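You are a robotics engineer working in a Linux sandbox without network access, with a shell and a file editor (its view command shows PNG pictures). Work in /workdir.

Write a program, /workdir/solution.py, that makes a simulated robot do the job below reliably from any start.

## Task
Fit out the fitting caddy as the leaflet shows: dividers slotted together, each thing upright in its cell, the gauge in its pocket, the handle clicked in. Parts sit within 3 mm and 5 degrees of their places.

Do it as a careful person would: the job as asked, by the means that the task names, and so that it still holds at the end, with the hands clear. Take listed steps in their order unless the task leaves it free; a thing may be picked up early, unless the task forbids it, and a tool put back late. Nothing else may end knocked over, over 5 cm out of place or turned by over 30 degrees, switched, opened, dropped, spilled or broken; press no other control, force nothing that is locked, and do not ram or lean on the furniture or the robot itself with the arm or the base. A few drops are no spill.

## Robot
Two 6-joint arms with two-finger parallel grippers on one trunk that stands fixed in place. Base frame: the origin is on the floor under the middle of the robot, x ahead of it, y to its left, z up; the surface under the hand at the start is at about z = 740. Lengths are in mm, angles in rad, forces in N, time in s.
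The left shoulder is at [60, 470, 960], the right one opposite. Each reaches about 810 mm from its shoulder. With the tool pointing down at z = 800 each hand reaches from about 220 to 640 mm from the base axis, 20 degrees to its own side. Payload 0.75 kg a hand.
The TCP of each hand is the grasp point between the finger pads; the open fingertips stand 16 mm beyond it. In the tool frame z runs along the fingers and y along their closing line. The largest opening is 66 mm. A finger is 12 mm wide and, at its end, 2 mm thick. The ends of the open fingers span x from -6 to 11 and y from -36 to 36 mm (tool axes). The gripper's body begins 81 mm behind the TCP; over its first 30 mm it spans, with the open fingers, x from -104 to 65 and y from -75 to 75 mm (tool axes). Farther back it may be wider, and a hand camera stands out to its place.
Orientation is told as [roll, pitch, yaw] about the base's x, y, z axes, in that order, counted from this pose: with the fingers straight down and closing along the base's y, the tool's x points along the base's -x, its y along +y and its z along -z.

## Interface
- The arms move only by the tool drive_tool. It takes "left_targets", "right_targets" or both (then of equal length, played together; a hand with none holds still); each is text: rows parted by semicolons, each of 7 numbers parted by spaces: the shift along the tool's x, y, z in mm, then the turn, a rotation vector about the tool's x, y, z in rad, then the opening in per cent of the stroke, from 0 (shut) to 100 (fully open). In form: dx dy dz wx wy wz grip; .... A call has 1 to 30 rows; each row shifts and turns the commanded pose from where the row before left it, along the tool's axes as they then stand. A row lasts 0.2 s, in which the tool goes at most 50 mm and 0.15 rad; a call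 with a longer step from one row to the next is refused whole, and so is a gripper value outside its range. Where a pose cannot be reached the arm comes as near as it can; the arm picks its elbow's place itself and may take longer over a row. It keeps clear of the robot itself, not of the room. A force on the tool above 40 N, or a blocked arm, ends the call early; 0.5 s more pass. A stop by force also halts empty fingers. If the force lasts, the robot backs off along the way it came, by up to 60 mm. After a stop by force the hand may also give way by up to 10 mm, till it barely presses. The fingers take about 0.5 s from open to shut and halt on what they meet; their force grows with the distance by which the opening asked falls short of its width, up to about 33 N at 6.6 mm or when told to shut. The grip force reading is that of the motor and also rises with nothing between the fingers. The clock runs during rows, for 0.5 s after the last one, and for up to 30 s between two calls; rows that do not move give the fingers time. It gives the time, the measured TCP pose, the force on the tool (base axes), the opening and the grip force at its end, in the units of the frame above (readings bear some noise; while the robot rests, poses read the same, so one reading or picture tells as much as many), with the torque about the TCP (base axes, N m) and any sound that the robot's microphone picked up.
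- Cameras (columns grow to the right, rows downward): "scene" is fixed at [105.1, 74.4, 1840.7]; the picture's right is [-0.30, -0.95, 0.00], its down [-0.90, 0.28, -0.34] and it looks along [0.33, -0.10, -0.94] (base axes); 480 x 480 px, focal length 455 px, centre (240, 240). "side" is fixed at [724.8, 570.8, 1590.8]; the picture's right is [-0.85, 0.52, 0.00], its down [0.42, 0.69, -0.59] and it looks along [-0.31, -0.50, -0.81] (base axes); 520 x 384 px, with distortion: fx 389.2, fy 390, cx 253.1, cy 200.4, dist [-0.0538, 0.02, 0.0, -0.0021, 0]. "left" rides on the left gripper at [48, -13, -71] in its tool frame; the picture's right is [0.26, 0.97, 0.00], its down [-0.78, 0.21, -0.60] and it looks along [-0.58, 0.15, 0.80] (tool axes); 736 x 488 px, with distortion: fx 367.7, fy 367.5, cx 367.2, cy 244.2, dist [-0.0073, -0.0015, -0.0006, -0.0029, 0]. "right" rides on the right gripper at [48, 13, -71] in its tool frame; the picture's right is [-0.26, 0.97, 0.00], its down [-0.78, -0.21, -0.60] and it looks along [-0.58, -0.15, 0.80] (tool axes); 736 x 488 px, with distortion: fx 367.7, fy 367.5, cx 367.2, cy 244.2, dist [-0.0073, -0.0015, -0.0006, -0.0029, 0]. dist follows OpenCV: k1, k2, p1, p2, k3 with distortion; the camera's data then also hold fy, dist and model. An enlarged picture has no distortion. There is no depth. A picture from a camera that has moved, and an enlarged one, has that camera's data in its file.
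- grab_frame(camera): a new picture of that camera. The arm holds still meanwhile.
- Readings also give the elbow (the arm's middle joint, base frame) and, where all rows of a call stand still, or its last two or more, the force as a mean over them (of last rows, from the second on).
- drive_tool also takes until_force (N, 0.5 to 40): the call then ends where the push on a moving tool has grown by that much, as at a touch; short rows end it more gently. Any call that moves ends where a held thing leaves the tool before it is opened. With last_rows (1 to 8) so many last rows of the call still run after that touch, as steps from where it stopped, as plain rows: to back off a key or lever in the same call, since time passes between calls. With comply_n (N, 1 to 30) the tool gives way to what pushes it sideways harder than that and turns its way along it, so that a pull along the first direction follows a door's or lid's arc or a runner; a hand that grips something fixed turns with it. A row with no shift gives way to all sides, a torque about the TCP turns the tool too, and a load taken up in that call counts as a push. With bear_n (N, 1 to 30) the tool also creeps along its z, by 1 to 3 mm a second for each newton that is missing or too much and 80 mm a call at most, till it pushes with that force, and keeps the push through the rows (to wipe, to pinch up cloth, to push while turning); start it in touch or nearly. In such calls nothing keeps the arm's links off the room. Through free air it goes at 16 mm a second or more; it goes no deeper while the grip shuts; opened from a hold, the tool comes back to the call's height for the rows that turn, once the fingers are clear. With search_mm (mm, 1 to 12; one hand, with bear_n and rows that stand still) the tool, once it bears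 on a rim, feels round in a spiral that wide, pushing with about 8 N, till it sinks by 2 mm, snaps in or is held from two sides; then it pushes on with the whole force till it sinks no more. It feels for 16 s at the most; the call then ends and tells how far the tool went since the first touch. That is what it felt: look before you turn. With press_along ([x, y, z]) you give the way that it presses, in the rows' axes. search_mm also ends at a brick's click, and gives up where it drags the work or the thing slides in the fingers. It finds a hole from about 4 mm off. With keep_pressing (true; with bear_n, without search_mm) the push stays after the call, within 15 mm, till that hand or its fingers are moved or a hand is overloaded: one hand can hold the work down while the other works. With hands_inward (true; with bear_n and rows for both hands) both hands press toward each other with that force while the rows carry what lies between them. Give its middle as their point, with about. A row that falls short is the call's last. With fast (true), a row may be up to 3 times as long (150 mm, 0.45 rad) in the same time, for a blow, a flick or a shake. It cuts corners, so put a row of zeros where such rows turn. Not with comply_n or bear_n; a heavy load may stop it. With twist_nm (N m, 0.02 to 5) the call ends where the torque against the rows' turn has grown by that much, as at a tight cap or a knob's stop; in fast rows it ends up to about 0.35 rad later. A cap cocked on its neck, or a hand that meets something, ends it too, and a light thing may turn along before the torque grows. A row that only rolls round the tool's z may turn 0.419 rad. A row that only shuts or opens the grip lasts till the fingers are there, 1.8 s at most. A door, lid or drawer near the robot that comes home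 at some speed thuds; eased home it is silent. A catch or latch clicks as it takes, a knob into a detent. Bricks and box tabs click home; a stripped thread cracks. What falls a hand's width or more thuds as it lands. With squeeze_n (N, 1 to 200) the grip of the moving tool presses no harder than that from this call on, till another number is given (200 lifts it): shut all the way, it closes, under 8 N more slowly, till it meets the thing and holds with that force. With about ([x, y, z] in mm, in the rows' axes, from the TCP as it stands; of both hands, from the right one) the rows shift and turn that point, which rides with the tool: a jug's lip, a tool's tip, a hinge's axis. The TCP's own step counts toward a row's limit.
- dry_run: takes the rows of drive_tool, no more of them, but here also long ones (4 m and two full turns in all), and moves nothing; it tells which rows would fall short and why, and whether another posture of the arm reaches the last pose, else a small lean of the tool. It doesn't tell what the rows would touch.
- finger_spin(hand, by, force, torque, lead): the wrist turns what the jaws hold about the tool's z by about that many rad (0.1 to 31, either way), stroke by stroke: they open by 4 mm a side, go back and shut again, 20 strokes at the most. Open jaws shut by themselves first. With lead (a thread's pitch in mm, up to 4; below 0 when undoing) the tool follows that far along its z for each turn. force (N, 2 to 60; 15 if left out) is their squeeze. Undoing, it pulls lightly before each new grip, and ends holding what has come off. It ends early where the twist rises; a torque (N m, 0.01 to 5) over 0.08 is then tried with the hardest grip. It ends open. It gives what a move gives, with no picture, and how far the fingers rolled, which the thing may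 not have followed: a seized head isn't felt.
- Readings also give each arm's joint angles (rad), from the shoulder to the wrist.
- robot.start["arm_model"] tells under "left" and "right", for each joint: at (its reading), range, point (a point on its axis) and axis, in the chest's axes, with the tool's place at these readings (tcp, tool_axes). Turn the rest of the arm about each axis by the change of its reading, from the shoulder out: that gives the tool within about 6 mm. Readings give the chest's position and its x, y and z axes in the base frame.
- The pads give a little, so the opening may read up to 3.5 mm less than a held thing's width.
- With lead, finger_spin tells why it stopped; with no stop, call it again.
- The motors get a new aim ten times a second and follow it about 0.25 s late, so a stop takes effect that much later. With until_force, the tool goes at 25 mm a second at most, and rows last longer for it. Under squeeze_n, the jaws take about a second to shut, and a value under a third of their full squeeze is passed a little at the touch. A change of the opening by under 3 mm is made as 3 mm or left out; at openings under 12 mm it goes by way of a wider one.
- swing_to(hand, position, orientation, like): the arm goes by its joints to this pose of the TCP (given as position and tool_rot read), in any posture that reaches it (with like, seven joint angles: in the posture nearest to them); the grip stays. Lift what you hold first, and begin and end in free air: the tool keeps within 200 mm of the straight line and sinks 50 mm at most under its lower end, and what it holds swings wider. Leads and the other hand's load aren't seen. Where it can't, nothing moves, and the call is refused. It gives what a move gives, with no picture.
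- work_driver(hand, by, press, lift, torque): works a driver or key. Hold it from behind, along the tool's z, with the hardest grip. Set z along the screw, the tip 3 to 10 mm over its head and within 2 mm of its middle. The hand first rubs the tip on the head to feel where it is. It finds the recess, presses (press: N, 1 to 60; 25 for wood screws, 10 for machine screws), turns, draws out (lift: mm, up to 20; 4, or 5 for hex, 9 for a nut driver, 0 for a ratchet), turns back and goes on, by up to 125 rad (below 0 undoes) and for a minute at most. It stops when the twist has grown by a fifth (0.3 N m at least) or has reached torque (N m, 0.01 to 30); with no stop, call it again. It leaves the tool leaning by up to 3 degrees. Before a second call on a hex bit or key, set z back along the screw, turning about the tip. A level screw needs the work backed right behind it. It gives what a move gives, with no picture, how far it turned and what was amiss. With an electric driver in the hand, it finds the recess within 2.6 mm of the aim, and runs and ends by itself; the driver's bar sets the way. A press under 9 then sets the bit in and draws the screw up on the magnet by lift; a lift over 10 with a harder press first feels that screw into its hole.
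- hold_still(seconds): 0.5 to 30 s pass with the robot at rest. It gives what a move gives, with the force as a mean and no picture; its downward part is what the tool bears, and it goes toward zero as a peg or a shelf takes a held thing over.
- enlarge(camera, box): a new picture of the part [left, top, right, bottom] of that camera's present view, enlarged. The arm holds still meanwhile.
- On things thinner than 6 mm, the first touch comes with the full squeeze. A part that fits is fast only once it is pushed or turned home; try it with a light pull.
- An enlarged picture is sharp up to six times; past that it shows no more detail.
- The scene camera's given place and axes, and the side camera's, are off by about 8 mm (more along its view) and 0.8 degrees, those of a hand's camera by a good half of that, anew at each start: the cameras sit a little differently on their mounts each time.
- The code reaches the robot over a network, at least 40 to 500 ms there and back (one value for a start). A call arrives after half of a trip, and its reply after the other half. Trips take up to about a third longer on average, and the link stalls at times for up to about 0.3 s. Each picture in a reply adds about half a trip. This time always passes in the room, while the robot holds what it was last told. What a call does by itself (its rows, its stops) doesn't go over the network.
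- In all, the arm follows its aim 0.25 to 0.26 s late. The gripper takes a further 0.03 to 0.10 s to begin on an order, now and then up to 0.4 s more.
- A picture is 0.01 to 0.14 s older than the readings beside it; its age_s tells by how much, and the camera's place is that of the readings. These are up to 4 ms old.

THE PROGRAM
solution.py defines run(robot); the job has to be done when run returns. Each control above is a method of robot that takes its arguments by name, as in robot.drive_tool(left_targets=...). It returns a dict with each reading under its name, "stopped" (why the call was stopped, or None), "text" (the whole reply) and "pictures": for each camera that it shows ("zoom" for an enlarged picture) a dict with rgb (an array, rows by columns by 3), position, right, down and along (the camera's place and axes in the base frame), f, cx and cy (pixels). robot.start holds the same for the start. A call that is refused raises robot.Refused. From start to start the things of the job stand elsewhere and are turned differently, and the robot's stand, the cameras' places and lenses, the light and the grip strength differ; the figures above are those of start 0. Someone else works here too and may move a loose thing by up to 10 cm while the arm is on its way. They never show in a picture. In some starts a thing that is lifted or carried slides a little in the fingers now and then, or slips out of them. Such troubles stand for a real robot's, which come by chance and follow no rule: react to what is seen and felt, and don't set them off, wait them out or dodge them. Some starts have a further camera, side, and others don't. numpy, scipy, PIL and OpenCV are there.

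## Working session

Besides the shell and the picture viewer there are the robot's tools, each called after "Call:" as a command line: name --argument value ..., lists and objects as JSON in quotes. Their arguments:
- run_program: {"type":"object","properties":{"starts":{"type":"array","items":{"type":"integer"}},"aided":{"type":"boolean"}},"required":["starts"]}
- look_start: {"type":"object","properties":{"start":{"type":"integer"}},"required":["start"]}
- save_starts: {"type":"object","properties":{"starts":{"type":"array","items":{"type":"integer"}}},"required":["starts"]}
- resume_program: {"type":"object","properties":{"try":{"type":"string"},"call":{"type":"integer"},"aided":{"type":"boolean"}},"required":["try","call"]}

Start 0 reads:
t: 0.0
left_position: [343.6, 75.8, 1001.3]
left_tool_rot: [0.014, 0.011, -0.005]
left_ft_force: [0.4, 0.3, 0.8]
left_torque: [-0.04, 0.02, -0.03]
left_finger_gap: 66.1
left_grip_force: 0.1
left_joint angles: [0.946, 0.471, 0.0, 1.096, 0.002, 1.592, 0.941]
left_elbow: [170.9, 316.0, 1200.0]
right_position: [408.3, -242.7, 1005.0]
right_tool_rot: [-0.009, 0.01, 0.004]
right_ft_force: [-0.6, 1.4, 0.6]
right_torque: [-0.02, 0.03, -0.01]
right_finger_gap: 66.1
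right_grip_force: 0.1
right_joint angles: [0.578, 0.211, 0.0, 1.48, 0.0, 1.464, 0.574]
right_elbow: [161.1, -404.1, 1241.0]
chest position: [-0.2, 0.1, 960.1]
chest axes: [[1.0, 0.0, 0.0], [0.0, 1.0, 0.0], [0.0, 0.0, 1.0]]
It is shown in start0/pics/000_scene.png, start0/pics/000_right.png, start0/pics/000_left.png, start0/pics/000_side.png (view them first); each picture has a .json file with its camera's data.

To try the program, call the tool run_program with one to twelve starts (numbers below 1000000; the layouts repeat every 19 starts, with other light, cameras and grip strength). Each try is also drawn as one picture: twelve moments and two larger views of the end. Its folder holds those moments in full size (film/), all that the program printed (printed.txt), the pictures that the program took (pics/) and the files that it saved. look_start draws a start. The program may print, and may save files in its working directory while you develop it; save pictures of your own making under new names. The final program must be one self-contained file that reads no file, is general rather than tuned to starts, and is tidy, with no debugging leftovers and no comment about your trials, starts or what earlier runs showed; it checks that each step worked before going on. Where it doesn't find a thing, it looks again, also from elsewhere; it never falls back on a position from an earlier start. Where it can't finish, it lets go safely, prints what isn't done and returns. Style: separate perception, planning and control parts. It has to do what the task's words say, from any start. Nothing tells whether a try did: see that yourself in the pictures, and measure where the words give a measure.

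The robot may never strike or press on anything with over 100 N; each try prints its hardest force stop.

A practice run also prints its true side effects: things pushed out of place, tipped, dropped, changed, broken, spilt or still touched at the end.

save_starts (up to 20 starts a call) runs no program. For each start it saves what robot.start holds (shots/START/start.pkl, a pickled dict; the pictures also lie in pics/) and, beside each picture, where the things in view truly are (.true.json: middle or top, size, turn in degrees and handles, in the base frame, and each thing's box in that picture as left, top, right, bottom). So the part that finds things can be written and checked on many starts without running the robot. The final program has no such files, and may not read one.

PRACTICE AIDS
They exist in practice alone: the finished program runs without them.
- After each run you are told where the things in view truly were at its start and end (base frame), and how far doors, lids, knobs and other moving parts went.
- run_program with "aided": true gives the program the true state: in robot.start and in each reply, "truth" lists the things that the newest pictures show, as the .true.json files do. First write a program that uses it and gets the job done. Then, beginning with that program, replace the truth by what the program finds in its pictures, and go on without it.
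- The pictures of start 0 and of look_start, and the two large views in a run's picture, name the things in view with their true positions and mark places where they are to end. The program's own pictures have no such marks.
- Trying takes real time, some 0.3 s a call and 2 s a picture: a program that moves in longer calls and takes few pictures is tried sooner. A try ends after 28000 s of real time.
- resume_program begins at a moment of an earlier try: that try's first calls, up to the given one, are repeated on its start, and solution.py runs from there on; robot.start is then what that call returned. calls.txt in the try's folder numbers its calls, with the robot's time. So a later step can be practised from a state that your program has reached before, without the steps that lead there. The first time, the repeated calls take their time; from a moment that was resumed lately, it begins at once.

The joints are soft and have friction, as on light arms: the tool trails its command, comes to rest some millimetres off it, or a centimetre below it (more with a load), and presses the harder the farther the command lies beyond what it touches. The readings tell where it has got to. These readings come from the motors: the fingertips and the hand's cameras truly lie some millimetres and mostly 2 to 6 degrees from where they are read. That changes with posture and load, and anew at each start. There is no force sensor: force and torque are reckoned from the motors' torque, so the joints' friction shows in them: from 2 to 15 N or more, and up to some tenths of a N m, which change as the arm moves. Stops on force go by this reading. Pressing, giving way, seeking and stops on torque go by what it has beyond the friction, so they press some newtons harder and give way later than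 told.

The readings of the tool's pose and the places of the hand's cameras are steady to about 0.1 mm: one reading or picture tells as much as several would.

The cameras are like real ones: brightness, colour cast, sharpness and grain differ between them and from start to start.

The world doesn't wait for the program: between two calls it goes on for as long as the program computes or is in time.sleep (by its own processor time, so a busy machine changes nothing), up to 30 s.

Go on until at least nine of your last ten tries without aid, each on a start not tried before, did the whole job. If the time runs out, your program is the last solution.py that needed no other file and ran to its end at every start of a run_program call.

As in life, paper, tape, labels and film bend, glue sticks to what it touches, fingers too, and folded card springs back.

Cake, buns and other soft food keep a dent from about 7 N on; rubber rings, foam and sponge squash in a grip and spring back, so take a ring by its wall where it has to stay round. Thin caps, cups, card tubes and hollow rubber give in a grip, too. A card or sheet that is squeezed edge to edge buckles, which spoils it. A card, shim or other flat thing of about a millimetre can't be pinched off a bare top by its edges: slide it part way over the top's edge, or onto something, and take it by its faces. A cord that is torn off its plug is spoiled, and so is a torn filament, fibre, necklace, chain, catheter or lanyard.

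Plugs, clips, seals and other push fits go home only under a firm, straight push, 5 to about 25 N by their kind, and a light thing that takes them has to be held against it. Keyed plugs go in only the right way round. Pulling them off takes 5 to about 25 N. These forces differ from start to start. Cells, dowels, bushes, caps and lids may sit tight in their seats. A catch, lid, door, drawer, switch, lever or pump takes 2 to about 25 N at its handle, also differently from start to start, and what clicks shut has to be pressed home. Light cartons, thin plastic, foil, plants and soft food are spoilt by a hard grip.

```bash
cd /workdir; ls -laR . | head -50; nproc; free -g; python3 -c "import cv2, scipy, numpy; print(cv2.__version__, scipy.__version__, numpy.__version__)"; pip list 2>/dev/null | head -80
```

```text
.:
total 16
drwxr-xr-x  4 agent agent 4096 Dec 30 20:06 .
drwxr-xr-x 22 root  root  4096 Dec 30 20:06 ..
drwxr-xr-x  2 agent agent 4096 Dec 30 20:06 pics
drwxr-xr-x  3 agent agent 4096 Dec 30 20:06 start0

./pics:
total 8
drwxr-xr-x 2 agent agent 4096 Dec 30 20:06 .
drwxr-xr-x 4 agent agent 4096 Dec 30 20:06 ..

./start0:
total 12
drwxr-xr-x 3 agent agent 4096 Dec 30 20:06 .
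drwxr-xr-x 4 agent agent 4096 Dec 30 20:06 ..
drwxr-xr-x 2 agent agent 4096 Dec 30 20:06 pics

./start0/pics:
total 1576
drwxr-xr-x 2 agent agent   4096 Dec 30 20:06 .
drwxr-xr-x 3 agent agent   4096 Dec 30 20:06 ..
-rw-r--r-- 1 agent agent    276 Jan  1  1970 000_left.json
-rw-r--r-- 1 agent agent 494937 Jan  1  1970 000_left.png
-rw-r--r-- 1 agent agent    279 Jan  1  1970 000_right.json
-rw-r--r-- 1 agent agent 428884 Jan  1  1970 000_right.png
-rw-r--r-- 1 agent agent    196 Jan  1  1970 000_scene.json
-rw-r--r-- 1 agent agent 350733 Jan  1  1970 000_scene.png
-rw-r--r-- 1 agent agent    268 Jan  1  1970 000_side.json
-rw-r--r-- 1 agent agent 308124 Jan  1  1970 000_side.png
2
               total        used        free      shared  buff/cache   available
Mem:               3           0           3           0           0           3
Swap:              0           0           0
4.12.0 1.16.1 2.3.5
```

View /workdir/start0/pics/000_scene.png

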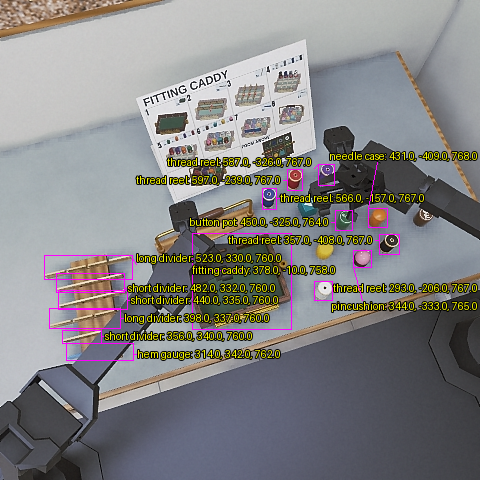

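View /workdir/start0/pics/000_right.png

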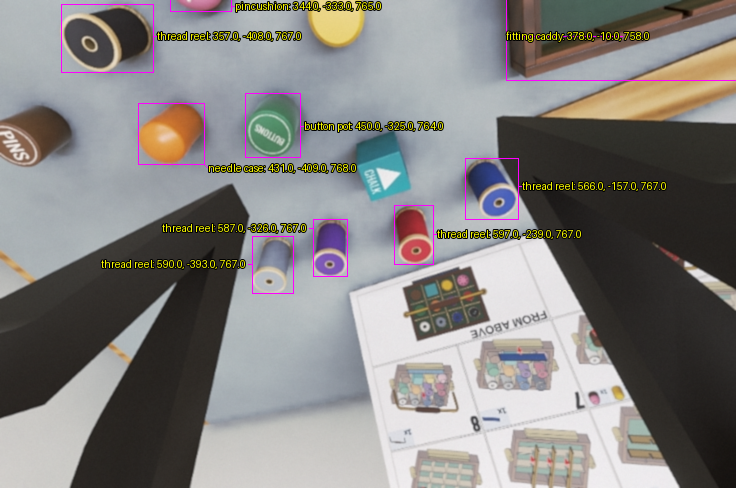

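View /workdir/start0/pics/000_left.png

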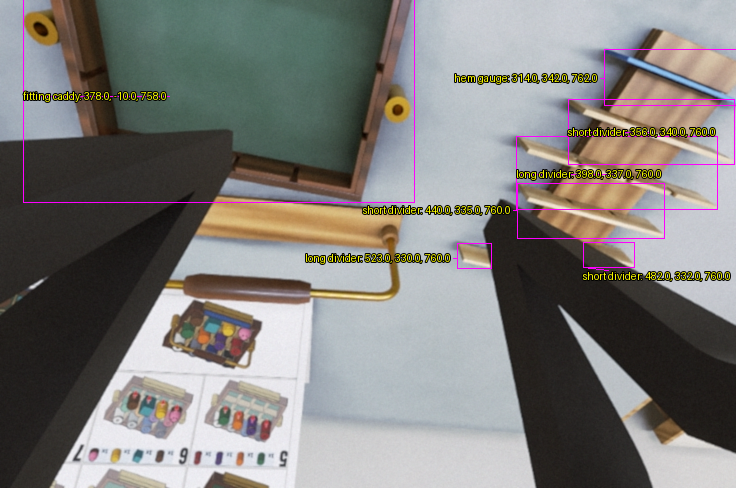

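View /workdir/start0/pics/000_side.png

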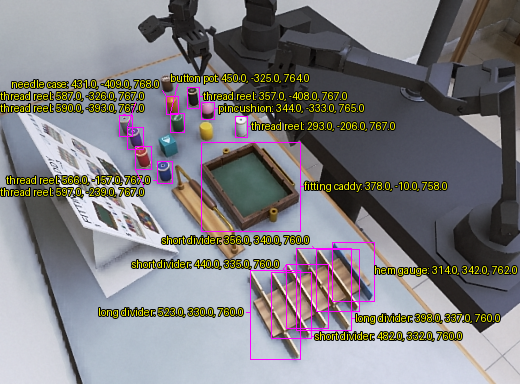

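Call:
save_starts --starts '[0,1,2,3,4,5,6,7,8,9,10,11,12,13,14,15,16,17,18]'

```text
shots/0: start.pkl, pics/000_scene.true.json, pics/000_right.true.json, pics/000_left.true.json, pics/000_side.true.json
shots/1: start.pkl, pics/000_scene.true.json, pics/000_right.true.json, pics/000_left.true.json, pics/000_side.true.json
shots/2: start.pkl, pics/000_scene.true.json, pics/000_right.true.json, pics/000_left.true.json, pics/000_side.true.json
shots/3: start.pkl, pics/000_scene.true.json, pics/000_right.true.json, pics/000_left.true.json, pics/000_side.true.json
shots/4: start.pkl, pics/000_scene.true.json, pics/000_right.true.json, pics/000_left.true.json, pics/000_side.true.json
shots/5: start.pkl, pics/000_scene.true.json, pics/000_right.true.json, pics/000_left.true.json, pics/000_side.true.json
shots/6: start.pkl, pics/000_scene.true.json, pics/000_right.true.json, pics/000_left.true.json, pics/000_side.true.json
shots/7: start.pkl, pics/000_scene.true.json, pics/000_right.true.json, pics/000_left.true.json, pics/000_side.true.json
shots/8: start.pkl, pics/000_scene.true.json, pics/000_right.true.json, pics/000_left.true.json, pics/000_side.true.json
shots/9: start.pkl, pics/000_scene.true.json, pics/000_right.true.json, pics/000_left.true.json, pics/000_side.true.json
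shots/10: start.pkl, pics/000_scene.true.json, pics/000_right.true.json, pics/000_left.true.json, pics/000_side.true.json
shots/11: start.pkl, pics/000_scene.true.json, pics/000_right.true.json, pics/000_left.true.json, pics/000_side.true.json
shots/12: start.pkl, pics/000_scene.true.json, pics/000_right.true.json, pics/000_left.true.json, pics/000_side.true.json
shots/13: start.pkl, pics/000_scene.true.json, pics/000_right.true.json, pics/000_left.true.json, pics/000_side.true.json
shots/14: start.pkl, pics/000_scene.true.json, pics/000_right.true.json, pics/000_left.true.json, pics/000_side.true.json
shots/15: start.pkl, pics/000_scene.true.json, pics/000_right.true.json, pics/000_left.true.json, pics/000_side.true.json
shots/16: start.pkl, pics/000_scene.true.json, pics/000_right.true.json, pics/000_left.true.json, pics/000_side.true.json
shots/17: start.pkl, pics/000_scene.true.json, pics/000_right.true.json, pics/000_left.true.json, pics/000_side.true.json
shots/18: start.pkl, pics/000_scene.true.json, pics/000_right.true.json, pics/000_left.true.json, pics/000_side.true.json
```

```bash
cd /workdir; cat start0/pics/*.json; which gcc g++ cc; python3 --version; df -h /workdir
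```

```text
{"position": [296.5, 61.6, 1072.6], "right": [-0.2499, 0.9681, 0.0175], "down": [0.7839, 0.1918, 0.5905], "along": [0.5683, 0.1613, -0.8068], "f": 367.7, "cx": 367.2, "cy": 244.2, "fy": 367.5, "dist": [-0.0073, -0.0015, -0.0006, -0.0029, 0], "model": "radial", "age_s": 0.033}{"position": [360.9, -229.5, 1075.9], "right": [0.2543, 0.9671, -0.011], "down": [0.7834, -0.1993, 0.5888], "along": [0.5672, -0.1584, -0.8083], "f": 367.7, "cx": 367.2, "cy": 244.2, "fy": 367.5, "dist": [-0.0073, -0.0015, -0.0006, -0.0029, 0], "model": "radial", "age_s": 0.043}{"position": [105.1, 74.4, 1840.7], "right": [-0.3022, -0.9533, 0.0], "down": [-0.8957, 0.2839, -0.3422], "along": [0.3262, -0.1034, -0.9396], "f": 455.3, "cx": 240.0, "cy": 240.0, "age_s": 0.052}{"position": [724.8, 570.8, 1590.8], "right": [-0.853, 0.522, 0.0], "down": [0.4208, 0.6877, -0.5915], "along": [-0.3088, -0.5046, -0.8063], "f": 389.2, "cx": 253.1, "cy": 200.4, "fy": 390.0, "dist": [-0.0538, 0.02, 0.0, -0.0021, 0], "model": "radial", "age_s": 0.053}Python 3.13.15
Filesystem      Size  Used Avail Use% Mounted on
/dev/vda        252G  1.4G   80G   2% /which: no gcc in (/usr/local/sbin:/usr/local/bin:/usr/sbin:/usr/bin:/sbin:/bin)
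which: no g++ in (/usr/local/sbin:/usr/local/bin:/usr/sbin:/usr/bin:/sbin:/bin)
which: no cc in (/usr/local/sbin:/usr/local/bin:/usr/sbin:/usr/bin:/sbin:/bin)
```

```bash
cd /workdir; ls -R shots/0; cat shots/0/pics/000_scene.true.json; echo; python3 -c "
import pickle
s=pickle.load(open('shots/0/start.pkl','rb'))
for k,v in s.items():
    if k=='pictures':
        for c,p in v.items(): print(c,{a:(b if a!='rgb' else b.shape) for a,b in p.items()})
    else: print(k,repr(v))
"
```

```text
shots/0:
pics
start.pkl

shots/0/pics:
000_left.json
000_left.png
000_left.true.json
000_right.json
000_right.png
000_right.true.json
000_scene.json
000_scene.png
000_scene.true.json
000_side.json
000_side.png
000_side.true.json
{"time_s": 0.0, "things": [{"name": "fitting caddy", "centre": [378.0, -10.0, 758.0], "size": [268.0, 186.0, 36.0], "yaw": -90.0, "tilt": 0, "foot_top_z": [740.0, 776.0], "box": [192, 233, 291, 329]}, {"name": "long divider", "centre": [398.0, 337.0, 760.0], "size": [211.0, 4.0, 28.0], "yaw": -93.0, "tilt": 0, "foot_top_z": [746.0, 774.0], "box": [49, 308, 120, 328]}, {"name": "long divider", "centre": [523.0, 330.0, 760.0], "size": [211.0, 4.0, 28.0], "yaw": -93.0, "tilt": 0, "foot_top_z": [746.0, 774.0], "box": [44, 255, 132, 279]}, {"name": "short divider", "centre": [356.0, 340.0, 760.0], "size": [159.0, 4.0, 28.0], "yaw": -93.0, "tilt": 0, "foot_top_z": [746.0, 774.0], "box": [62, 330, 101, 343]}, {"name": "short divider", "centre": [440.0, 335.0, 760.0], "size": [159.0, 4.0, 28.0], "yaw": -93.0, "tilt": 0, "foot_top_z": [746.0, 774.0], "box": [58, 290, 127, 309]}, {"name": "short divider", "centre": [482.0, 332.0, 760.0], "size": [159.0, 4.0, 28.0], "yaw": -93.0, "tilt": 0, "foot_top_z": [746.0, 774.0], "box": [56, 273, 124, 292]}, {"name": "hem gauge",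 "centre": [314.0, 342.0, 762.0], "size": [150.0, 3.0, 32.0], "yaw": -93.0, "tilt": 0, "foot_top_z": [746.0, 778.0], "box": [66, 343, 133, 360]}, {"name": "thread reel", "centre": [357.0, -408.0, 767.0], "size": [34.0, 34.0, 55.0], "yaw": -155.0, "tilt": 0, "foot_top_z": [740.0, 795.0], "box": [379, 234, 399, 254]}, {"name": "thread reel", "centre": [566.0, -157.0, 767.0], "size": [34.0, 34.0, 55.0], "yaw": -180.0, "tilt": 0, "foot_top_z": [740.0, 795.0], "box": [262, 188, 276, 209]}, {"name": "thread reel", "centre": [590.0, -393.0, 767.0], "size": [34.0, 34.0, 55.0], "yaw": -130.0, "tilt": 0, "foot_top_z": [740.0, 795.0]}, {"name": "thread reel", "centre": [293.0, -206.0, 767.0], "size": [34.0, 34.0, 55.0], "yaw": -24.0, "tilt": 0, "foot_top_z": [740.0, 795.0], "box": [314, 281, 332, 300]}, {"name": "thread reel", "centre": [597.0, -239.0, 767.0], "size": [34.0, 34.0, 55.0], "yaw": -169.0, "tilt": 0, "foot_top_z": [740.0, 795.0], "box": [287, 169, 302, 190]}, {"name": "thread reel", "centre": [587.0, -326.0, 767.0], "size": [34.0, 34.0, 55.0], "yaw": -128.0, "tilt": 0, "foot_top_z": [740.0, 795.0], "box": [318, 164, 334, 185]}, {"name": "needle case", "centre": [431.0, -409.0, 768.0], "size": [35.0, 35.0, 57.0], "yaw": -86.0, "tilt": 0, "foot_top_z": [740.0, 797.0], "box": [368, 208, 387, 227]}, {"name": "button pot", "centre": [450.0, -325.0, 764.0], "size": [38.0, 38.0, 48.0], "yaw": -141.0, "tilt": 0, "foot_top_z": [740.0, 788.0], "box": [335, 210, 352, 230]}, {"name": "pincushion", "centre": [344.0, -333.0, 765.0], "size": [39.0, 39.0, 50.0], "yaw": 90.0, "tilt": 0, "foot_top_z": [740.0, 790.0], "box": [353, 250, 371, 267]}]}
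stopped None
text 't: 0.0\nleft_position: [343.6, 75.8, 1001.3]\nleft_tool_rot: [0.014, 0.011, -0.005]\nleft_ft_force: [0.4, 0.3, 0.8]\nleft_torque: [-0.04, 0.02, -0.03]\nleft_finger_gap: 66.1\nleft_grip_force: 0.1\nleft_joint angles: [0.946, 0.471, 0.0, 1.096, 0.002, 1.592, 0.941]\nleft_elbow: [170.9, 316.0, 1200.0]\nright_position: [408.3, -242.7, 1005.0]\nright_tool_rot: [-0.009, 0.01, 0.004]\nright_ft_force: [-0.6, 1.4, 0.6]\nright_torque: [-0.02, 0.03, -0.01]\nright_finger_gap: 66.1\nright_grip_force: 0.1\nright_joint angles: [0.578, 0.211, 0.0, 1.48, 0.0, 1.464, 0.574]\nright_elbow: [161.1, -404.1, 1241.0]\nchest position: [-0.2, 0.1, 960.1]\nchest axes: [[1.0, 0.0, 0.0], [0.0, 1.0, 0.0], [0.0, 0.0, 1.0]]'
t 0.0
left_position [343.6, 75.8, 1001.3]
left_tool_rot [0.014, 0.011, -0.005]
left_ft_force [0.4, 0.3, 0.8]
left_torque [-0.04, 0.02, -0.03]
left_finger_gap 66.1
left_grip_force 0.1
left_joint angles [0.946, 0.471, 0.0, 1.096, 0.002, 1.592, 0.941]
left_elbow [170.9, 316.0, 1200.0]
right_position [408.3, -242.7, 1005.0]
right_tool_rot [-0.009, 0.01, 0.004]
right_ft_force [-0.6, 1.4, 0.6]
right_torque [-0.02, 0.03, -0.01]
right_finger_gap 66.1
right_grip_force 0.1
right_joint angles [0.578, 0.211, 0.0, 1.48, 0.0, 1.464, 0.574]
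right_elbow [161.1, -404.1, 1241.0]
chest position [-0.2, 0.1, 960.1]
chest axes [[1.0, 0.0, 0.0], [0.0, 1.0, 0.0], [0.0, 0.0, 1.0]]
scene {'position': array([ 105.1,   74.4, 1840.7]), 'right': array([-0.3022, -0.9533,  0.    ]), 'down': array([-0.8957,  0.2839, -0.3422]), 'along': array([ 0.3262, -0.1034, -0.9396]), 'f': 455.3, 'cx': 240.0, 'cy': 240.0, 'age_s': 0.052, 'rgb': (480, 480, 3)}
right {'position': array([ 360.9, -229.5, 1075.9]), 'right': array([ 0.2543,  0.9671, -0.011 ]), 'down': array([ 0.7834, -0.1993,  0.5888]), 'along': array([ 0.5672, -0.1584, -0.8083]), 'f': 367.7, 'cx': 367.2, 'cy': 244.2, 'fy': 367.5, 'dist': array([-0.0073, -0.0015, -0.0006, -0.0029,  0.    ]), 'model': 'radial', 'age_s': 0.043, 'rgb': (488, 736, 3)}
left {'position': array([ 296.5,   61.6, 1072.6]), 'right': array([-0.2499,  0.9681,  0.0175]), 'down': array([0.7839, 0.1918, 0.5905]), 'along': array([ 0.5683,  0.1613, -0.8068]), 'f': 367.7, 'cx': 367.2, 'cy': 244.2, 'fy': 367.5, 'dist': array([-0.0073, -0.0015, -0.0006, -0.0029,  0.    ]), 'model': 'radial', 'age_s': 0.033, 'rgb': (488, 736, 3)}
side {'position': array([ 724.8,  570.8, 1590.8]), 'right': array([-0.853,  0.522,  0.   ]), 'down': array([ 0.4208,  0.6877, -0.5915]), 'along': array([-0.3088, -0.5046, -0.8063]), 'f': 389.2, 'cx': 253.1, 'cy': 200.4, 'fy': 390.0, 'dist': array([-0.0538,  0.02  ,  0.    , -0.0021,  0.    ]), 'model': 'radial', 'age_s': 0.053, 'rgb': (384, 520, 3)}
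arm_model {'left': {'at': [0.94684, 0.47159, 0.0, 1.09624, 0.00122, 1.59174, 0.94126], 'range': [[-3.05433, 3.05433], [-1.81514, 1.22173], [0.0, 0.0], [0.03491, 3.10669], [-3.05433, 3.05433], [-1.8326, 2.19911], [-3.05433, 3.05433]], 'point': [[60.0, 470.0, -48.0], [60.0, 470.0, 0.0], [60.0, 470.0, 0.0], [170.6, 316.3, 240.2], [287.5, 154.0, 240.7], [345.9, 72.9, 241.0], [344.7, 74.3, 136.3]], 'axis': [[0.0, 0.0, -1.0], [0.8115, 0.5843, 0.0], [0.0, 0.0, 0.0], [0.8115, 0.5843, 0.0], [-0.5843, 0.8115, -0.0028], [0.8115, 0.5843, -0.0012], [0.0116, -0.0141, 0.9998]], 'slides': [False, False, False, False, False, False, False], 'tcp': [343.7, 75.7, 41.3], 'tool_axes': [[-0.9999, 0.0047, 0.0108], [0.0048, 0.9999, 0.0141], [-0.0108, 0.0141, -0.9998]]}, 'right': {'at': [0.5784, 0.21084, 0.0, 1.48074, -0.0007, 1.46503, 0.57439], 'range': [[-3.05433, 3.05433], [-1.81514, 1.22173], [0.0, 0.0], [0.03491, 3.10669], [-3.05433, 3.05433], [-1.8326, 2.19911], [-3.05433, 3.05433]], 'point': [[60.0, -470.0, -48.1], [60.0, -470.0, 0.0], [60.0, -470.0, 0.0], [161.3, -403.9, 280.9], [327.6, -295.3, 256.8], [410.7, -241.1, 244.8], [409.4, -242.0, 140.0]], 'axis': [[0.0, 0.0, 1.0], [-0.5467, 0.8374, 0.0], [0.0, 0.0, 0.0], [-0.5467, 0.8374, 0.0], [0.8313, 0.5427, -0.1204], [-0.5467, 0.8373, -0.0008], [-0.0121, -0.0088, -0.9999]], 'slides': [False, False, False, False, False, False, False], 'tcp': [408.4, -242.8, 45.1], 'tool_axes': [[-0.9999, -0.0032, 0.0113], [-0.0033, 1.0, -0.0088], [-0.0113, -0.0088, -0.9999]]}}
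```

Call:
look_start --start 1

```text
t: 0.0
left_position: [277.8, 77.8, 1050.5]
left_tool_rot: [0.014, 0.009, -0.003]
left_ft_force: [0.6, -0.7, 0.6]
left_torque: [0.04, 0.01, 0.06]
left_finger_gap: 66.1
left_grip_force: 0.1
left_joint angles: [1.063, 0.328, 0.0, 1.159, 0.002, 1.67, 1.059]
left_elbow: [133.9, 336.0, 1225.0]
right_position: [373.1, -186.0, 998.5]
right_tool_rot: [-0.009, 0.01, 0.003]
right_ft_force: [-0.4, -0.7, 0.2]
right_torque: [-0.03, 0.01, -0.01]
right_finger_gap: 66.1
right_grip_force: 0.1
right_joint angles: [0.737, 0.236, 0.0, 1.466, 0.0, 1.454, 0.731]
right_elbow: [155.0, -383.9, 1238.0]
chest position: [0.1, 0.0, 959.9]
chest axes: [[1.0, 0.0004, 0.0], [-0.0004, 1.0, 0.0], [0.0, 0.0, 1.0]]
pictures: runs/002_start1/pics/000_scene.png, runs/002_start1/pics/000_right.png, runs/002_start1/pics/000_left.png, runs/002_start1/pics/000_side.png
```

```bash
cd /workdir; mkdir -p tmp; cat > tmp/mont.py <<'E'
import sys,cv2,numpy as np
def mont(files,out,cols,scale=1.0,labels=None):
    ims=[]
    for i,f in enumerate(files):
        im=cv2.imread(f) if isinstance(f,str) else f
        if im is None: continue
        im=cv2.resize(im,None,fx=scale,fy=scale,interpolation=cv2.INTER_CUBIC if scale>1 else cv2.INTER_AREA)
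        if labels: cv2.putText(im,str(labels[i]),(5,22),0,0.7,(0,0,255),2)
        ims.append(im)
    h=max(i.shape[0] for i in ims); w=max(i.shape[1] for i in ims)
    rows=(len(ims)+cols-1)//cols
    M=np.zeros((rows*h,cols*w,3),np.uint8)
    for k,im in enumerate(ims):
        M[k//cols*h:k//cols*h+im.shape[0],k%cols*w:k%cols*w+im.shape[1]]=im
    cv2.imwrite(out,M)
if __name__=='__main__':
    mont(sys.argv[4:],sys.argv[1],int(sys.argv[2]),float(sys.argv[3]),labels=[str(i) for i in range(len(sys.argv)-4)])
E
python3 tmp/mont.py tmp/a.png 4 1 shots/{0,1,2,3,4,5,6,7,8,9,10,11}/pics/000_scene.png
python3 tmp/mont.py tmp/b.png 4 1 shots/{12,13,14,15,16,17,18}/pics/000_scene.png
```

```text
(no output)
```

View /workdir/tmp/a.png

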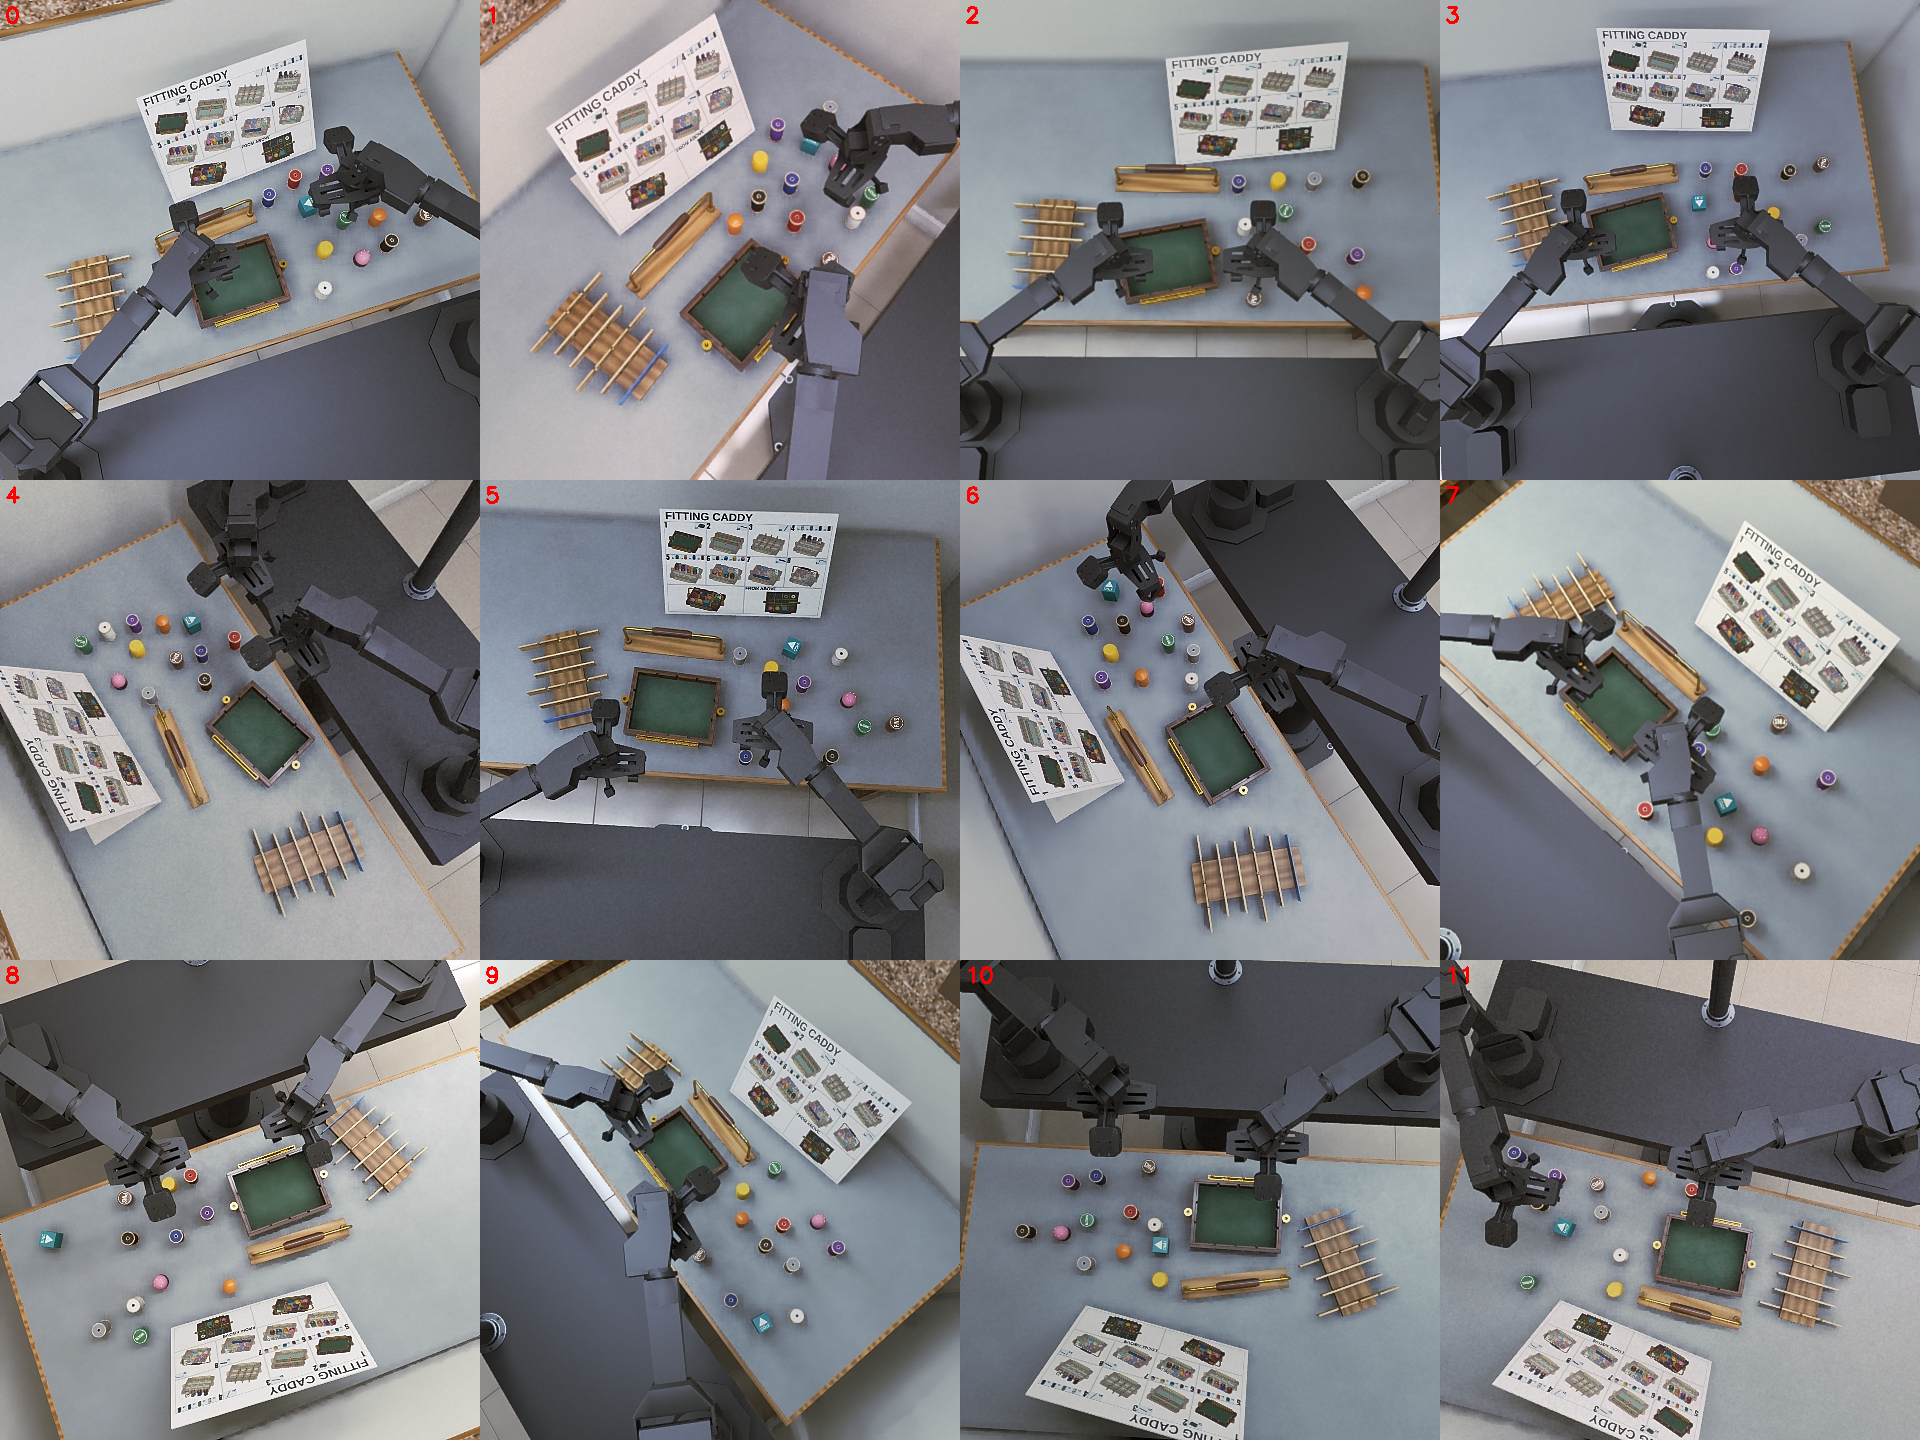

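View /workdir/tmp/b.png

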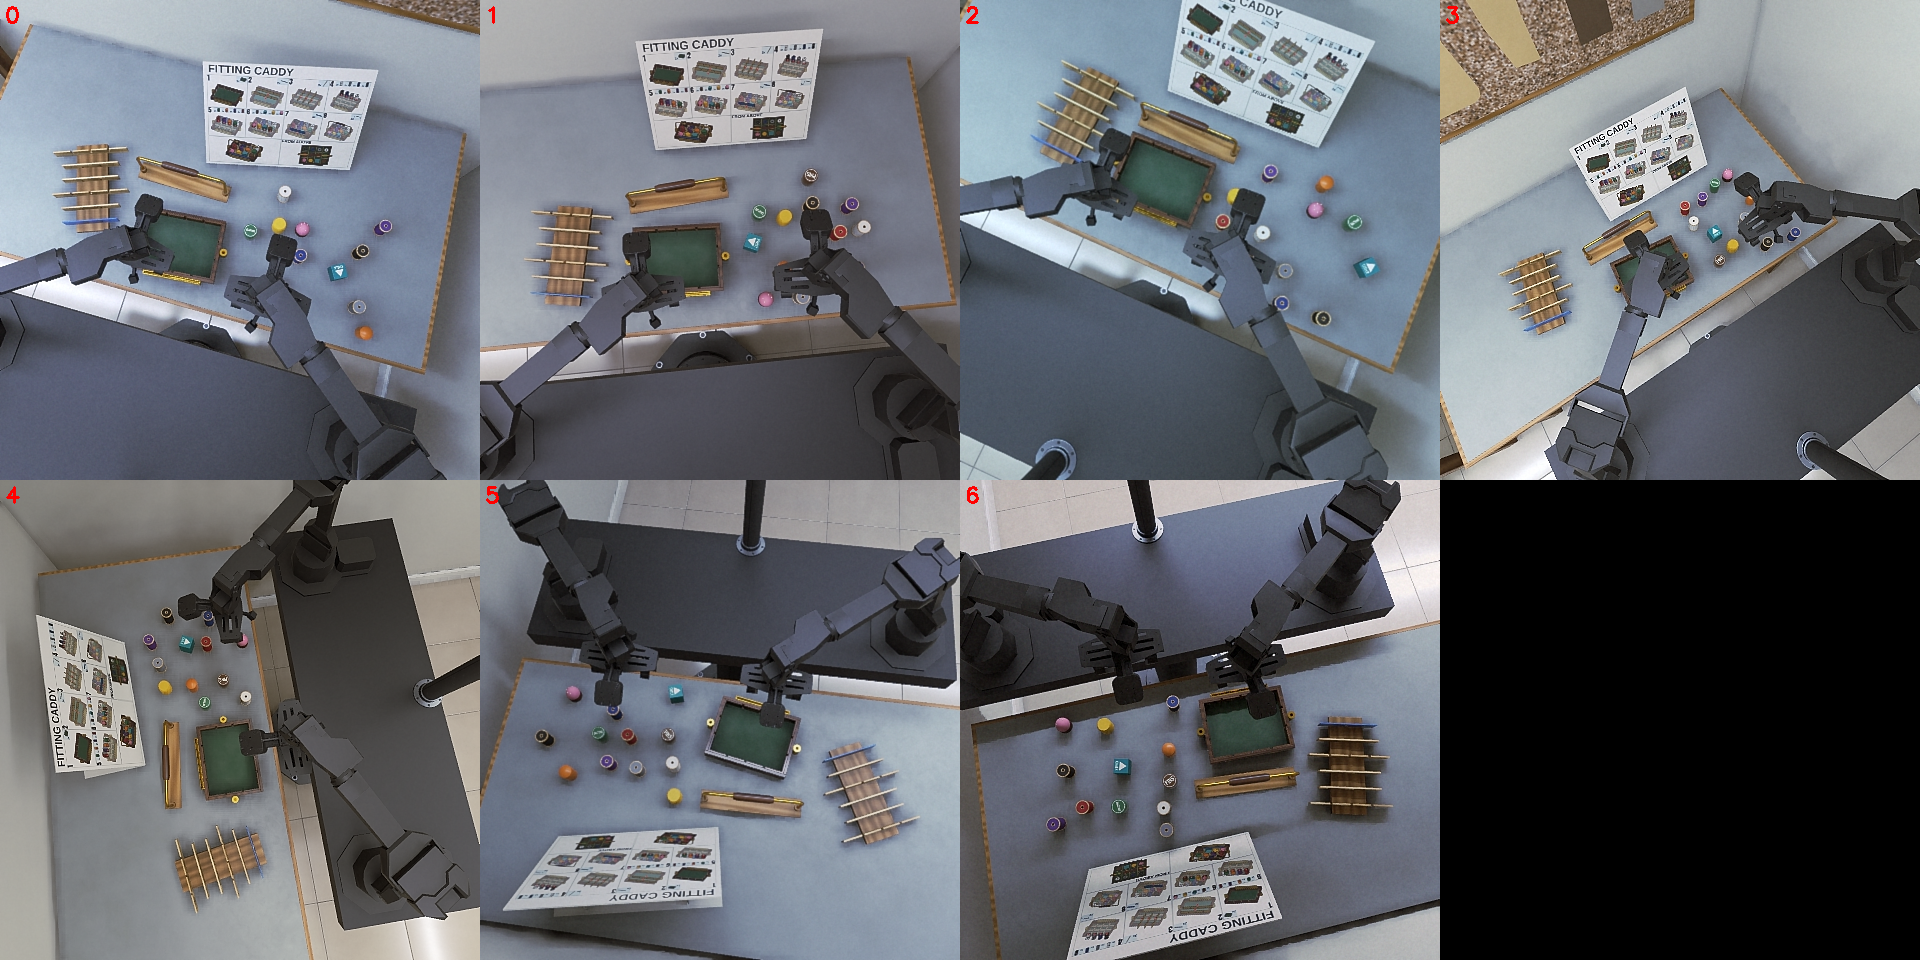

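```bash
cd /workdir; cat > tmp/tr.py <<'E'
import json,glob,pickle
def truth(n):
    T={}
    for f in glob.glob(f'shots/{n}/pics/*.true.json'):
        for t in json.load(open(f))['things']:
            T[(t['name'],tuple(t.get('centre',t.get('top',[]))))]=t
    return list(T.values())
if __name__=='__main__':
  names={}
  for n in range(19):
    s=pickle.load(open(f'shots/{n}/start.pkl','rb'))
    print(n,list(s['pictures']),s['left_position'],s['right_position'],[ (c,p['rgb'].shape[:2],p['f']) for c,p in s['pictures'].items()], s['pictures']['scene']['position'])
    for t in truth(n):
        names.setdefault(t['name'],[]).append(t['size'])
        if t['name'] in('fitting caddy','hem gauge') or 'divider' in t['name'] or 'handle' in t['name'] or 'leaf' in t['name']:
            print('   ',t['name'],t['centre'],t['yaw'],t['size'],t['foot_top_z'],{k:v for k,v in t.items() if k not in('name','centre','yaw','size','foot_top_z','box','tilt')})
  for k,v in names.items(): print(k,len(v),set(map(tuple,v)))
E
python3 tmp/tr.py | cut -c1-250 | awk 'NR<=40 || /fitting caddy|^[0-9]|^[a-z]/'
```

```text
0 ['scene', 'right', 'left', 'side'] [343.6, 75.8, 1001.3] [408.3, -242.7, 1005.0] [('scene', (480, 480), 455.3), ('right', (488, 736), 367.7), ('left', (488, 736), 367.7), ('side', (384, 520), 389.2)] [ 105.1   74.4 1840.7]
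    fitting caddy [378.0, -10.0, 758.0] -90.0 [268.0, 186.0, 36.0] [740.0, 776.0] {}
    long divider [398.0, 337.0, 760.0] -93.0 [211.0, 4.0, 28.0] [746.0, 774.0] {}
    long divider [523.0, 330.0, 760.0] -93.0 [211.0, 4.0, 28.0] [746.0, 774.0] {}
    short divider [356.0, 340.0, 760.0] -93.0 [159.0, 4.0, 28.0] [746.0, 774.0] {}
    short divider [440.0, 335.0, 760.0] -93.0 [159.0, 4.0, 28.0] [746.0, 774.0] {}
    short divider [482.0, 332.0, 760.0] -93.0 [159.0, 4.0, 28.0] [746.0, 774.0] {}
    hem gauge [314.0, 342.0, 762.0] -93.0 [150.0, 3.0, 32.0] [746.0, 778.0] {}
1 ['scene', 'right', 'left', 'side'] [277.8, 77.8, 1050.5] [373.1, -186.0, 998.5] [('scene', (480, 480), 518.0), ('right', (488, 736), 367.7), ('left', (488, 736), 367.7), ('side', (384, 520), 471.8)] [ 285.9  284.7 1832.8]
    fitting caddy [402.0, 47.0, 758.0] -92.0 [268.0, 186.0, 36.0] [740.0, 776.0] {}
    long divider [555.0, 300.0, 760.0] -87.0 [211.0, 4.0, 28.0] [746.0, 774.0] {}
    long divider [681.0, 307.0, 760.0] -87.0 [211.0, 4.0, 28.0] [746.0, 774.0] {}
    short divider [513.0, 298.0, 760.0] -87.0 [159.0, 4.0, 28.0] [746.0, 774.0] {}
    short divider [597.0, 302.0, 760.0] -87.0 [159.0, 4.0, 28.0] [746.0, 774.0] {}
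    short divider [639.0, 305.0, 760.0] -87.0 [159.0, 4.0, 28.0] [746.0, 774.0] {}
    hem gauge [471.0, 296.0, 762.0] -87.0 [150.0, 3.0, 32.0] [746.0, 778.0] {}
2 ['scene', 'right', 'left', 'side'] [323.8, 140.7, 1021.3] [324.6, -138.0, 1019.8] [('scene', (480, 480), 596.4), ('right', (488, 736), 367.7), ('left', (488, 736), 367.7), ('side', (384, 520), 392.6)] [  77.8  -20.4 2192. ]
    fitting caddy [412.0, 59.0, 758.0] -79.0 [268.0, 186.0, 36.0] [740.0, 776.0] {}
    long divider [428.0, 351.0, 760.0] -93.0 [211.0, 4.0, 28.0] [746.0, 774.0] {}
    long divider [554.0, 343.0, 760.0] -93.0 [211.0, 4.0, 28.0] [746.0, 774.0] {}
    short divider [386.0, 353.0, 760.0] -93.0 [159.0, 4.0, 28.0] [746.0, 774.0] {}
    short divider [470.0, 348.0, 760.0] -93.0 [159.0, 4.0, 28.0] [746.0, 774.0] {}
    short divider [512.0, 346.0, 760.0] -93.0 [159.0, 4.0, 28.0] [746.0, 774.0] {}
    hem gauge [344.0, 356.0, 762.0] -93.0 [150.0, 3.0, 32.0] [746.0, 778.0] {}
3 ['scene', 'right', 'left', 'side'] [384.2, 161.2, 985.7] [371.8, -188.7, 1007.1] [('scene', (480, 480), 409.5), ('right', (488, 736), 367.7), ('left', (488, 736), 367.7), ('side', (384, 520), 389.4)] [ 263.1  -30.  1916.2]
    fitting caddy [447.0, 79.0, 758.0] -81.0 [268.0, 186.0, 36.0] [740.0, 776.0] {}
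    long divider [485.0, 361.0, 760.0] -81.0 [211.0, 4.0, 28.0] [746.0, 774.0] {}
    long divider [609.0, 381.0, 760.0] -81.0 [211.0, 4.0, 28.0] [746.0, 774.0] {}
    short divider [443.0, 354.0, 760.0] -81.0 [159.0, 4.0, 28.0] [746.0, 774.0] {}
    short divider [526.0, 368.0, 760.0] -81.0 [159.0, 4.0, 28.0] [746.0, 774.0] {}
    short divider [568.0, 374.0, 760.0] -81.0 [159.0, 4.0, 28.0] [746.0, 774.0] {}
    hem gauge [402.0, 347.0, 762.0] -81.0 [150.0, 3.0, 32.0] [746.0, 778.0] {}
4 ['scene', 'right', 'left', 'side'] [273.7, 91.4, 1072.7] [272.0, -96.7, 1071.9] [('scene', (480, 480), 447.6), ('right', (488, 736), 367.7), ('left', (488, 736), 367.7), ('side', (384, 520), 497.8)] [ 547.4  343.9 1881.1]
    fitting caddy [363.0, 118.0, 758.0] 105.0 [268.0, 186.0, 36.0] [740.0, 776.0] {}
    long divider [394.0, 444.0, 760.0] -101.0 [211.0, 4.0, 28.0] [746.0, 774.0] {}
    long divider [518.0, 421.0, 760.0] -101.0 [211.0, 4.0, 28.0] [746.0, 774.0] {}
    short divider [353.0, 452.0, 760.0] -101.0 [159.0, 4.0, 28.0] [746.0, 774.0] {}
    short divider [435.0, 436.0, 760.0] -101.0 [159.0, 4.0, 28.0] [746.0, 774.0] {}
    short divider [476.0, 429.0, 760.0] -101.0 [159.0, 4.0, 28.0] [746.0, 774.0] {}
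    hem gauge [311.0, 459.0, 762.0] -101.0 [150.0, 3.0, 32.0] [746.0, 778.0] {}
5 ['scene', 'right', 'left', 'side'] [273.7, 92.2, 1070.6] [352.6, -223.0, 1069.4] [('scene', (480, 480), 589.4), ('right', (488, 736), 367.7), ('left', (488, 736), 367.7), ('side', (384, 520), 458.0)] [ 119.9 -114.8 2238.6]
    fitting caddy [485.0, 12.0, 758.0] -94.0 [268.0, 186.0, 36.0] [740.0, 776.0] {}
6 ['scene', 'right', 'left', 'side'] [345.0, 71.1, 1038.5] [424.9, -273.7, 998.7] [('scene', (480, 480), 430.8), ('right', (488, 736), 367.7), ('left', (488, 736), 367.7), ('side', (384, 520), 358.0)] [ 598.2  270.2 1828.7]
    fitting caddy [435.0, 82.0, 758.0] 90.0 [268.0, 186.0, 36.0] [740.0, 776.0] {}
7 ['scene', 'right', 'left', 'side'] [326.7, 133.2, 1020.6] [326.1, -134.7, 1043.4] [('scene', (480, 480), 628.1), ('right', (488, 736), 367.7), ('left', (488, 736), 367.7), ('side', (384, 520), 354.6)] [ 104.3 -340.2 2138.3]
    fitting caddy [415.0, 133.0, 758.0] -93.0 [268.0, 186.0, 36.0] [740.0, 776.0] {}
8 ['scene', 'right', 'left', 'side'] [350.0, 37.9, 955.3] [353.1, -268.1, 1037.9] [('scene', (480, 480), 439.5), ('right', (488, 736), 367.7), ('left', (488, 736), 367.7), ('side', (384, 520), 497.8)] [ 548.5 -175.9 1899.9]
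    fitting caddy [444.0, -15.0, 758.0] -91.0 [268.0, 186.0, 36.0] [740.0, 776.0] {}
9 ['scene', 'right', 'left', 'side'] [328.9, 127.5, 1006.6] [260.7, -125.0, 1069.3] [('scene', (480, 480), 405.6), ('right', (488, 736), 367.7), ('left', (488, 736), 367.7), ('side', (384, 520), 497.8)] [ 242.3 -308.7 1831.2]
    fitting caddy [417.0, 117.0, 758.0] -91.0 [268.0, 186.0, 36.0] [740.0, 776.0] {}
10 ['scene', 'right', 'left', 'side'] [340.1, 93.5, 1003.6] [298.4, -189.2, 1084.2] [('scene', (480, 480), 440.1), ('right', (488, 736), 367.7), ('left', (488, 736), 367.7), ('side', (384, 520), 449.5)] [ 594.5  -11.9 1885. ]
    fitting caddy [429.0, 59.0, 758.0] -91.0 [268.0, 186.0, 36.0] [740.0, 776.0] {}
11 ['scene', 'right', 'left', 'side'] [279.4, 72.8, 1045.7] [384.5, -255.7, 1029.4] [('scene', (480, 480), 429.9), ('right', (488, 736), 367.7), ('left', (488, 736), 367.7), ('side', (384, 520), 391.4)] [ 469.8   57.9 1892.5]
    fitting caddy [415.0, 110.0, 758.0] -88.0 [268.0, 186.0, 36.0] [740.0, 776.0] {}
12 ['scene', 'right', 'left', 'side'] [337.2, 103.8, 976.7] [307.0, -174.9, 1058.3] [('scene', (480, 480), 410.3), ('right', (488, 736), 367.7), ('left', (488, 736), 367.7), ('side', (384, 520), 454.2)] [ 249.2 -133.5 1881.4]
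    fitting caddy [415.0, 77.0, 758.0] -86.0 [268.0, 186.0, 36.0] [740.0, 776.0] {}
13 ['scene', 'right', 'left', 'side'] [346.0, 63.9, 982.8] [340.2, -242.5, 1045.7] [('scene', (480, 480), 422.0), ('right', (488, 736), 367.7), ('left', (488, 736), 367.7), ('side', (384, 520), 348.4)] [ 298.6  -68.4 1866.1]
    fitting caddy [443.0, 19.0, 758.0] -92.0 [268.0, 186.0, 36.0] [740.0, 776.0] {}
14 ['scene', 'right', 'left', 'side'] [334.4, 112.3, 984.0] [312.1, -164.6, 1054.0] [('scene', (480, 480), 465.6), ('right', (488, 736), 367.7), ('left', (488, 736), 367.7), ('side', (384, 520), 359.4)] [ 232.6 -144.4 1907.9]
    fitting caddy [466.0, 63.0, 758.0] -88.0 [268.0, 186.0, 36.0] [740.0, 776.0] {}
15 ['scene', 'right', 'left', 'side'] [332.5, 118.9, 1048.0] [312.2, -165.6, 1070.4] [('scene', (480, 480), 356.0), ('right', (488, 736), 367.7), ('left', (488, 736), 367.7), ('side', (384, 520), 364.3)] [ 152.8  162.1 1906.6]
    fitting caddy [453.0, 103.0, 758.0] -97.0 [268.0, 186.0, 36.0] [740.0, 776.0] {}
16 ['scene', 'right', 'left', 'side'] [268.7, 107.1, 1069.0] [358.0, -214.4, 1022.2] [('scene', (480, 480), 357.2), ('right', (488, 736), 367.7), ('left', (488, 736), 367.7), ('side', (384, 520), 348.5)] [ 393.8  182.5 1875.5]
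    fitting caddy [419.0, 97.0, 758.0] 90.0 [268.0, 186.0, 36.0] [740.0, 776.0] {}
17 ['scene', 'right', 'left', 'side'] [339.3, 94.3, 982.4] [353.1, -221.8, 1046.2] [('scene', (480, 480), 417.9), ('right', (488, 736), 367.7), ('left', (488, 736), 367.7), ('side', (384, 520), 338.3)] [ 716.8   34.4 1879.1]
    fitting caddy [376.0, 72.0, 758.0] -101.0 [268.0, 186.0, 36.0] [740.0, 776.0] {}
18 ['scene', 'right', 'left', 'side'] [333.5, 114.6, 1020.6] [269.4, -103.4, 1062.8] [('scene', (480, 480), 408.4), ('right', (488, 736), 367.7), ('left', (488, 736), 367.7), ('side', (384, 520), 497.8)] [ 598.2  -31.4 1857.6]
    fitting caddy [383.0, 141.0, 758.0] -92.0 [268.0, 186.0, 36.0] [740.0, 776.0] {}
fitting caddy 19 {(268.0, 186.0, 36.0)}
long divider 38 {(211.0, 4.0, 28.0)}
short divider 57 {(159.0, 4.0, 28.0)}
hem gauge 19 {(150.0, 3.0, 32.0)}
thread reel 114 {(34.0, 34.0, 55.0)}
needle case 19 {(35.0, 35.0, 57.0)}
button pot 19 {(38.0, 38.0, 48.0)}
pincushion 19 {(39.0, 39.0, 50.0)}
```

```bash
cd /workdir; cat > solution.py <<'E'
import numpy as np, cv2, pickle
def run(robot):
    s=robot.start
    print(s.get('truth'))
    r=robot.enlarge(camera='scene',box=[160,20,370,145])
    print({k:v for k,v in r.items() if k!='pictures'})
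    print({k:(v if k!='rgb' else v.shape) for k,v in r['pictures']['zoom'].items()})
    for b in ([175,25,265,85],[265,25,365,85],[175,80,265,140],[265,80,365,140],[135,180,255,270],[35,140,135,260],[135,135,255,190],[240,150,440,300]):
        r=robot.enlarge(camera='scene',box=b)
        print({k:(v if k!='rgb' else v.shape) for k,v in r['pictures']['zoom'].items()})
E
```

```text
(no output)
```

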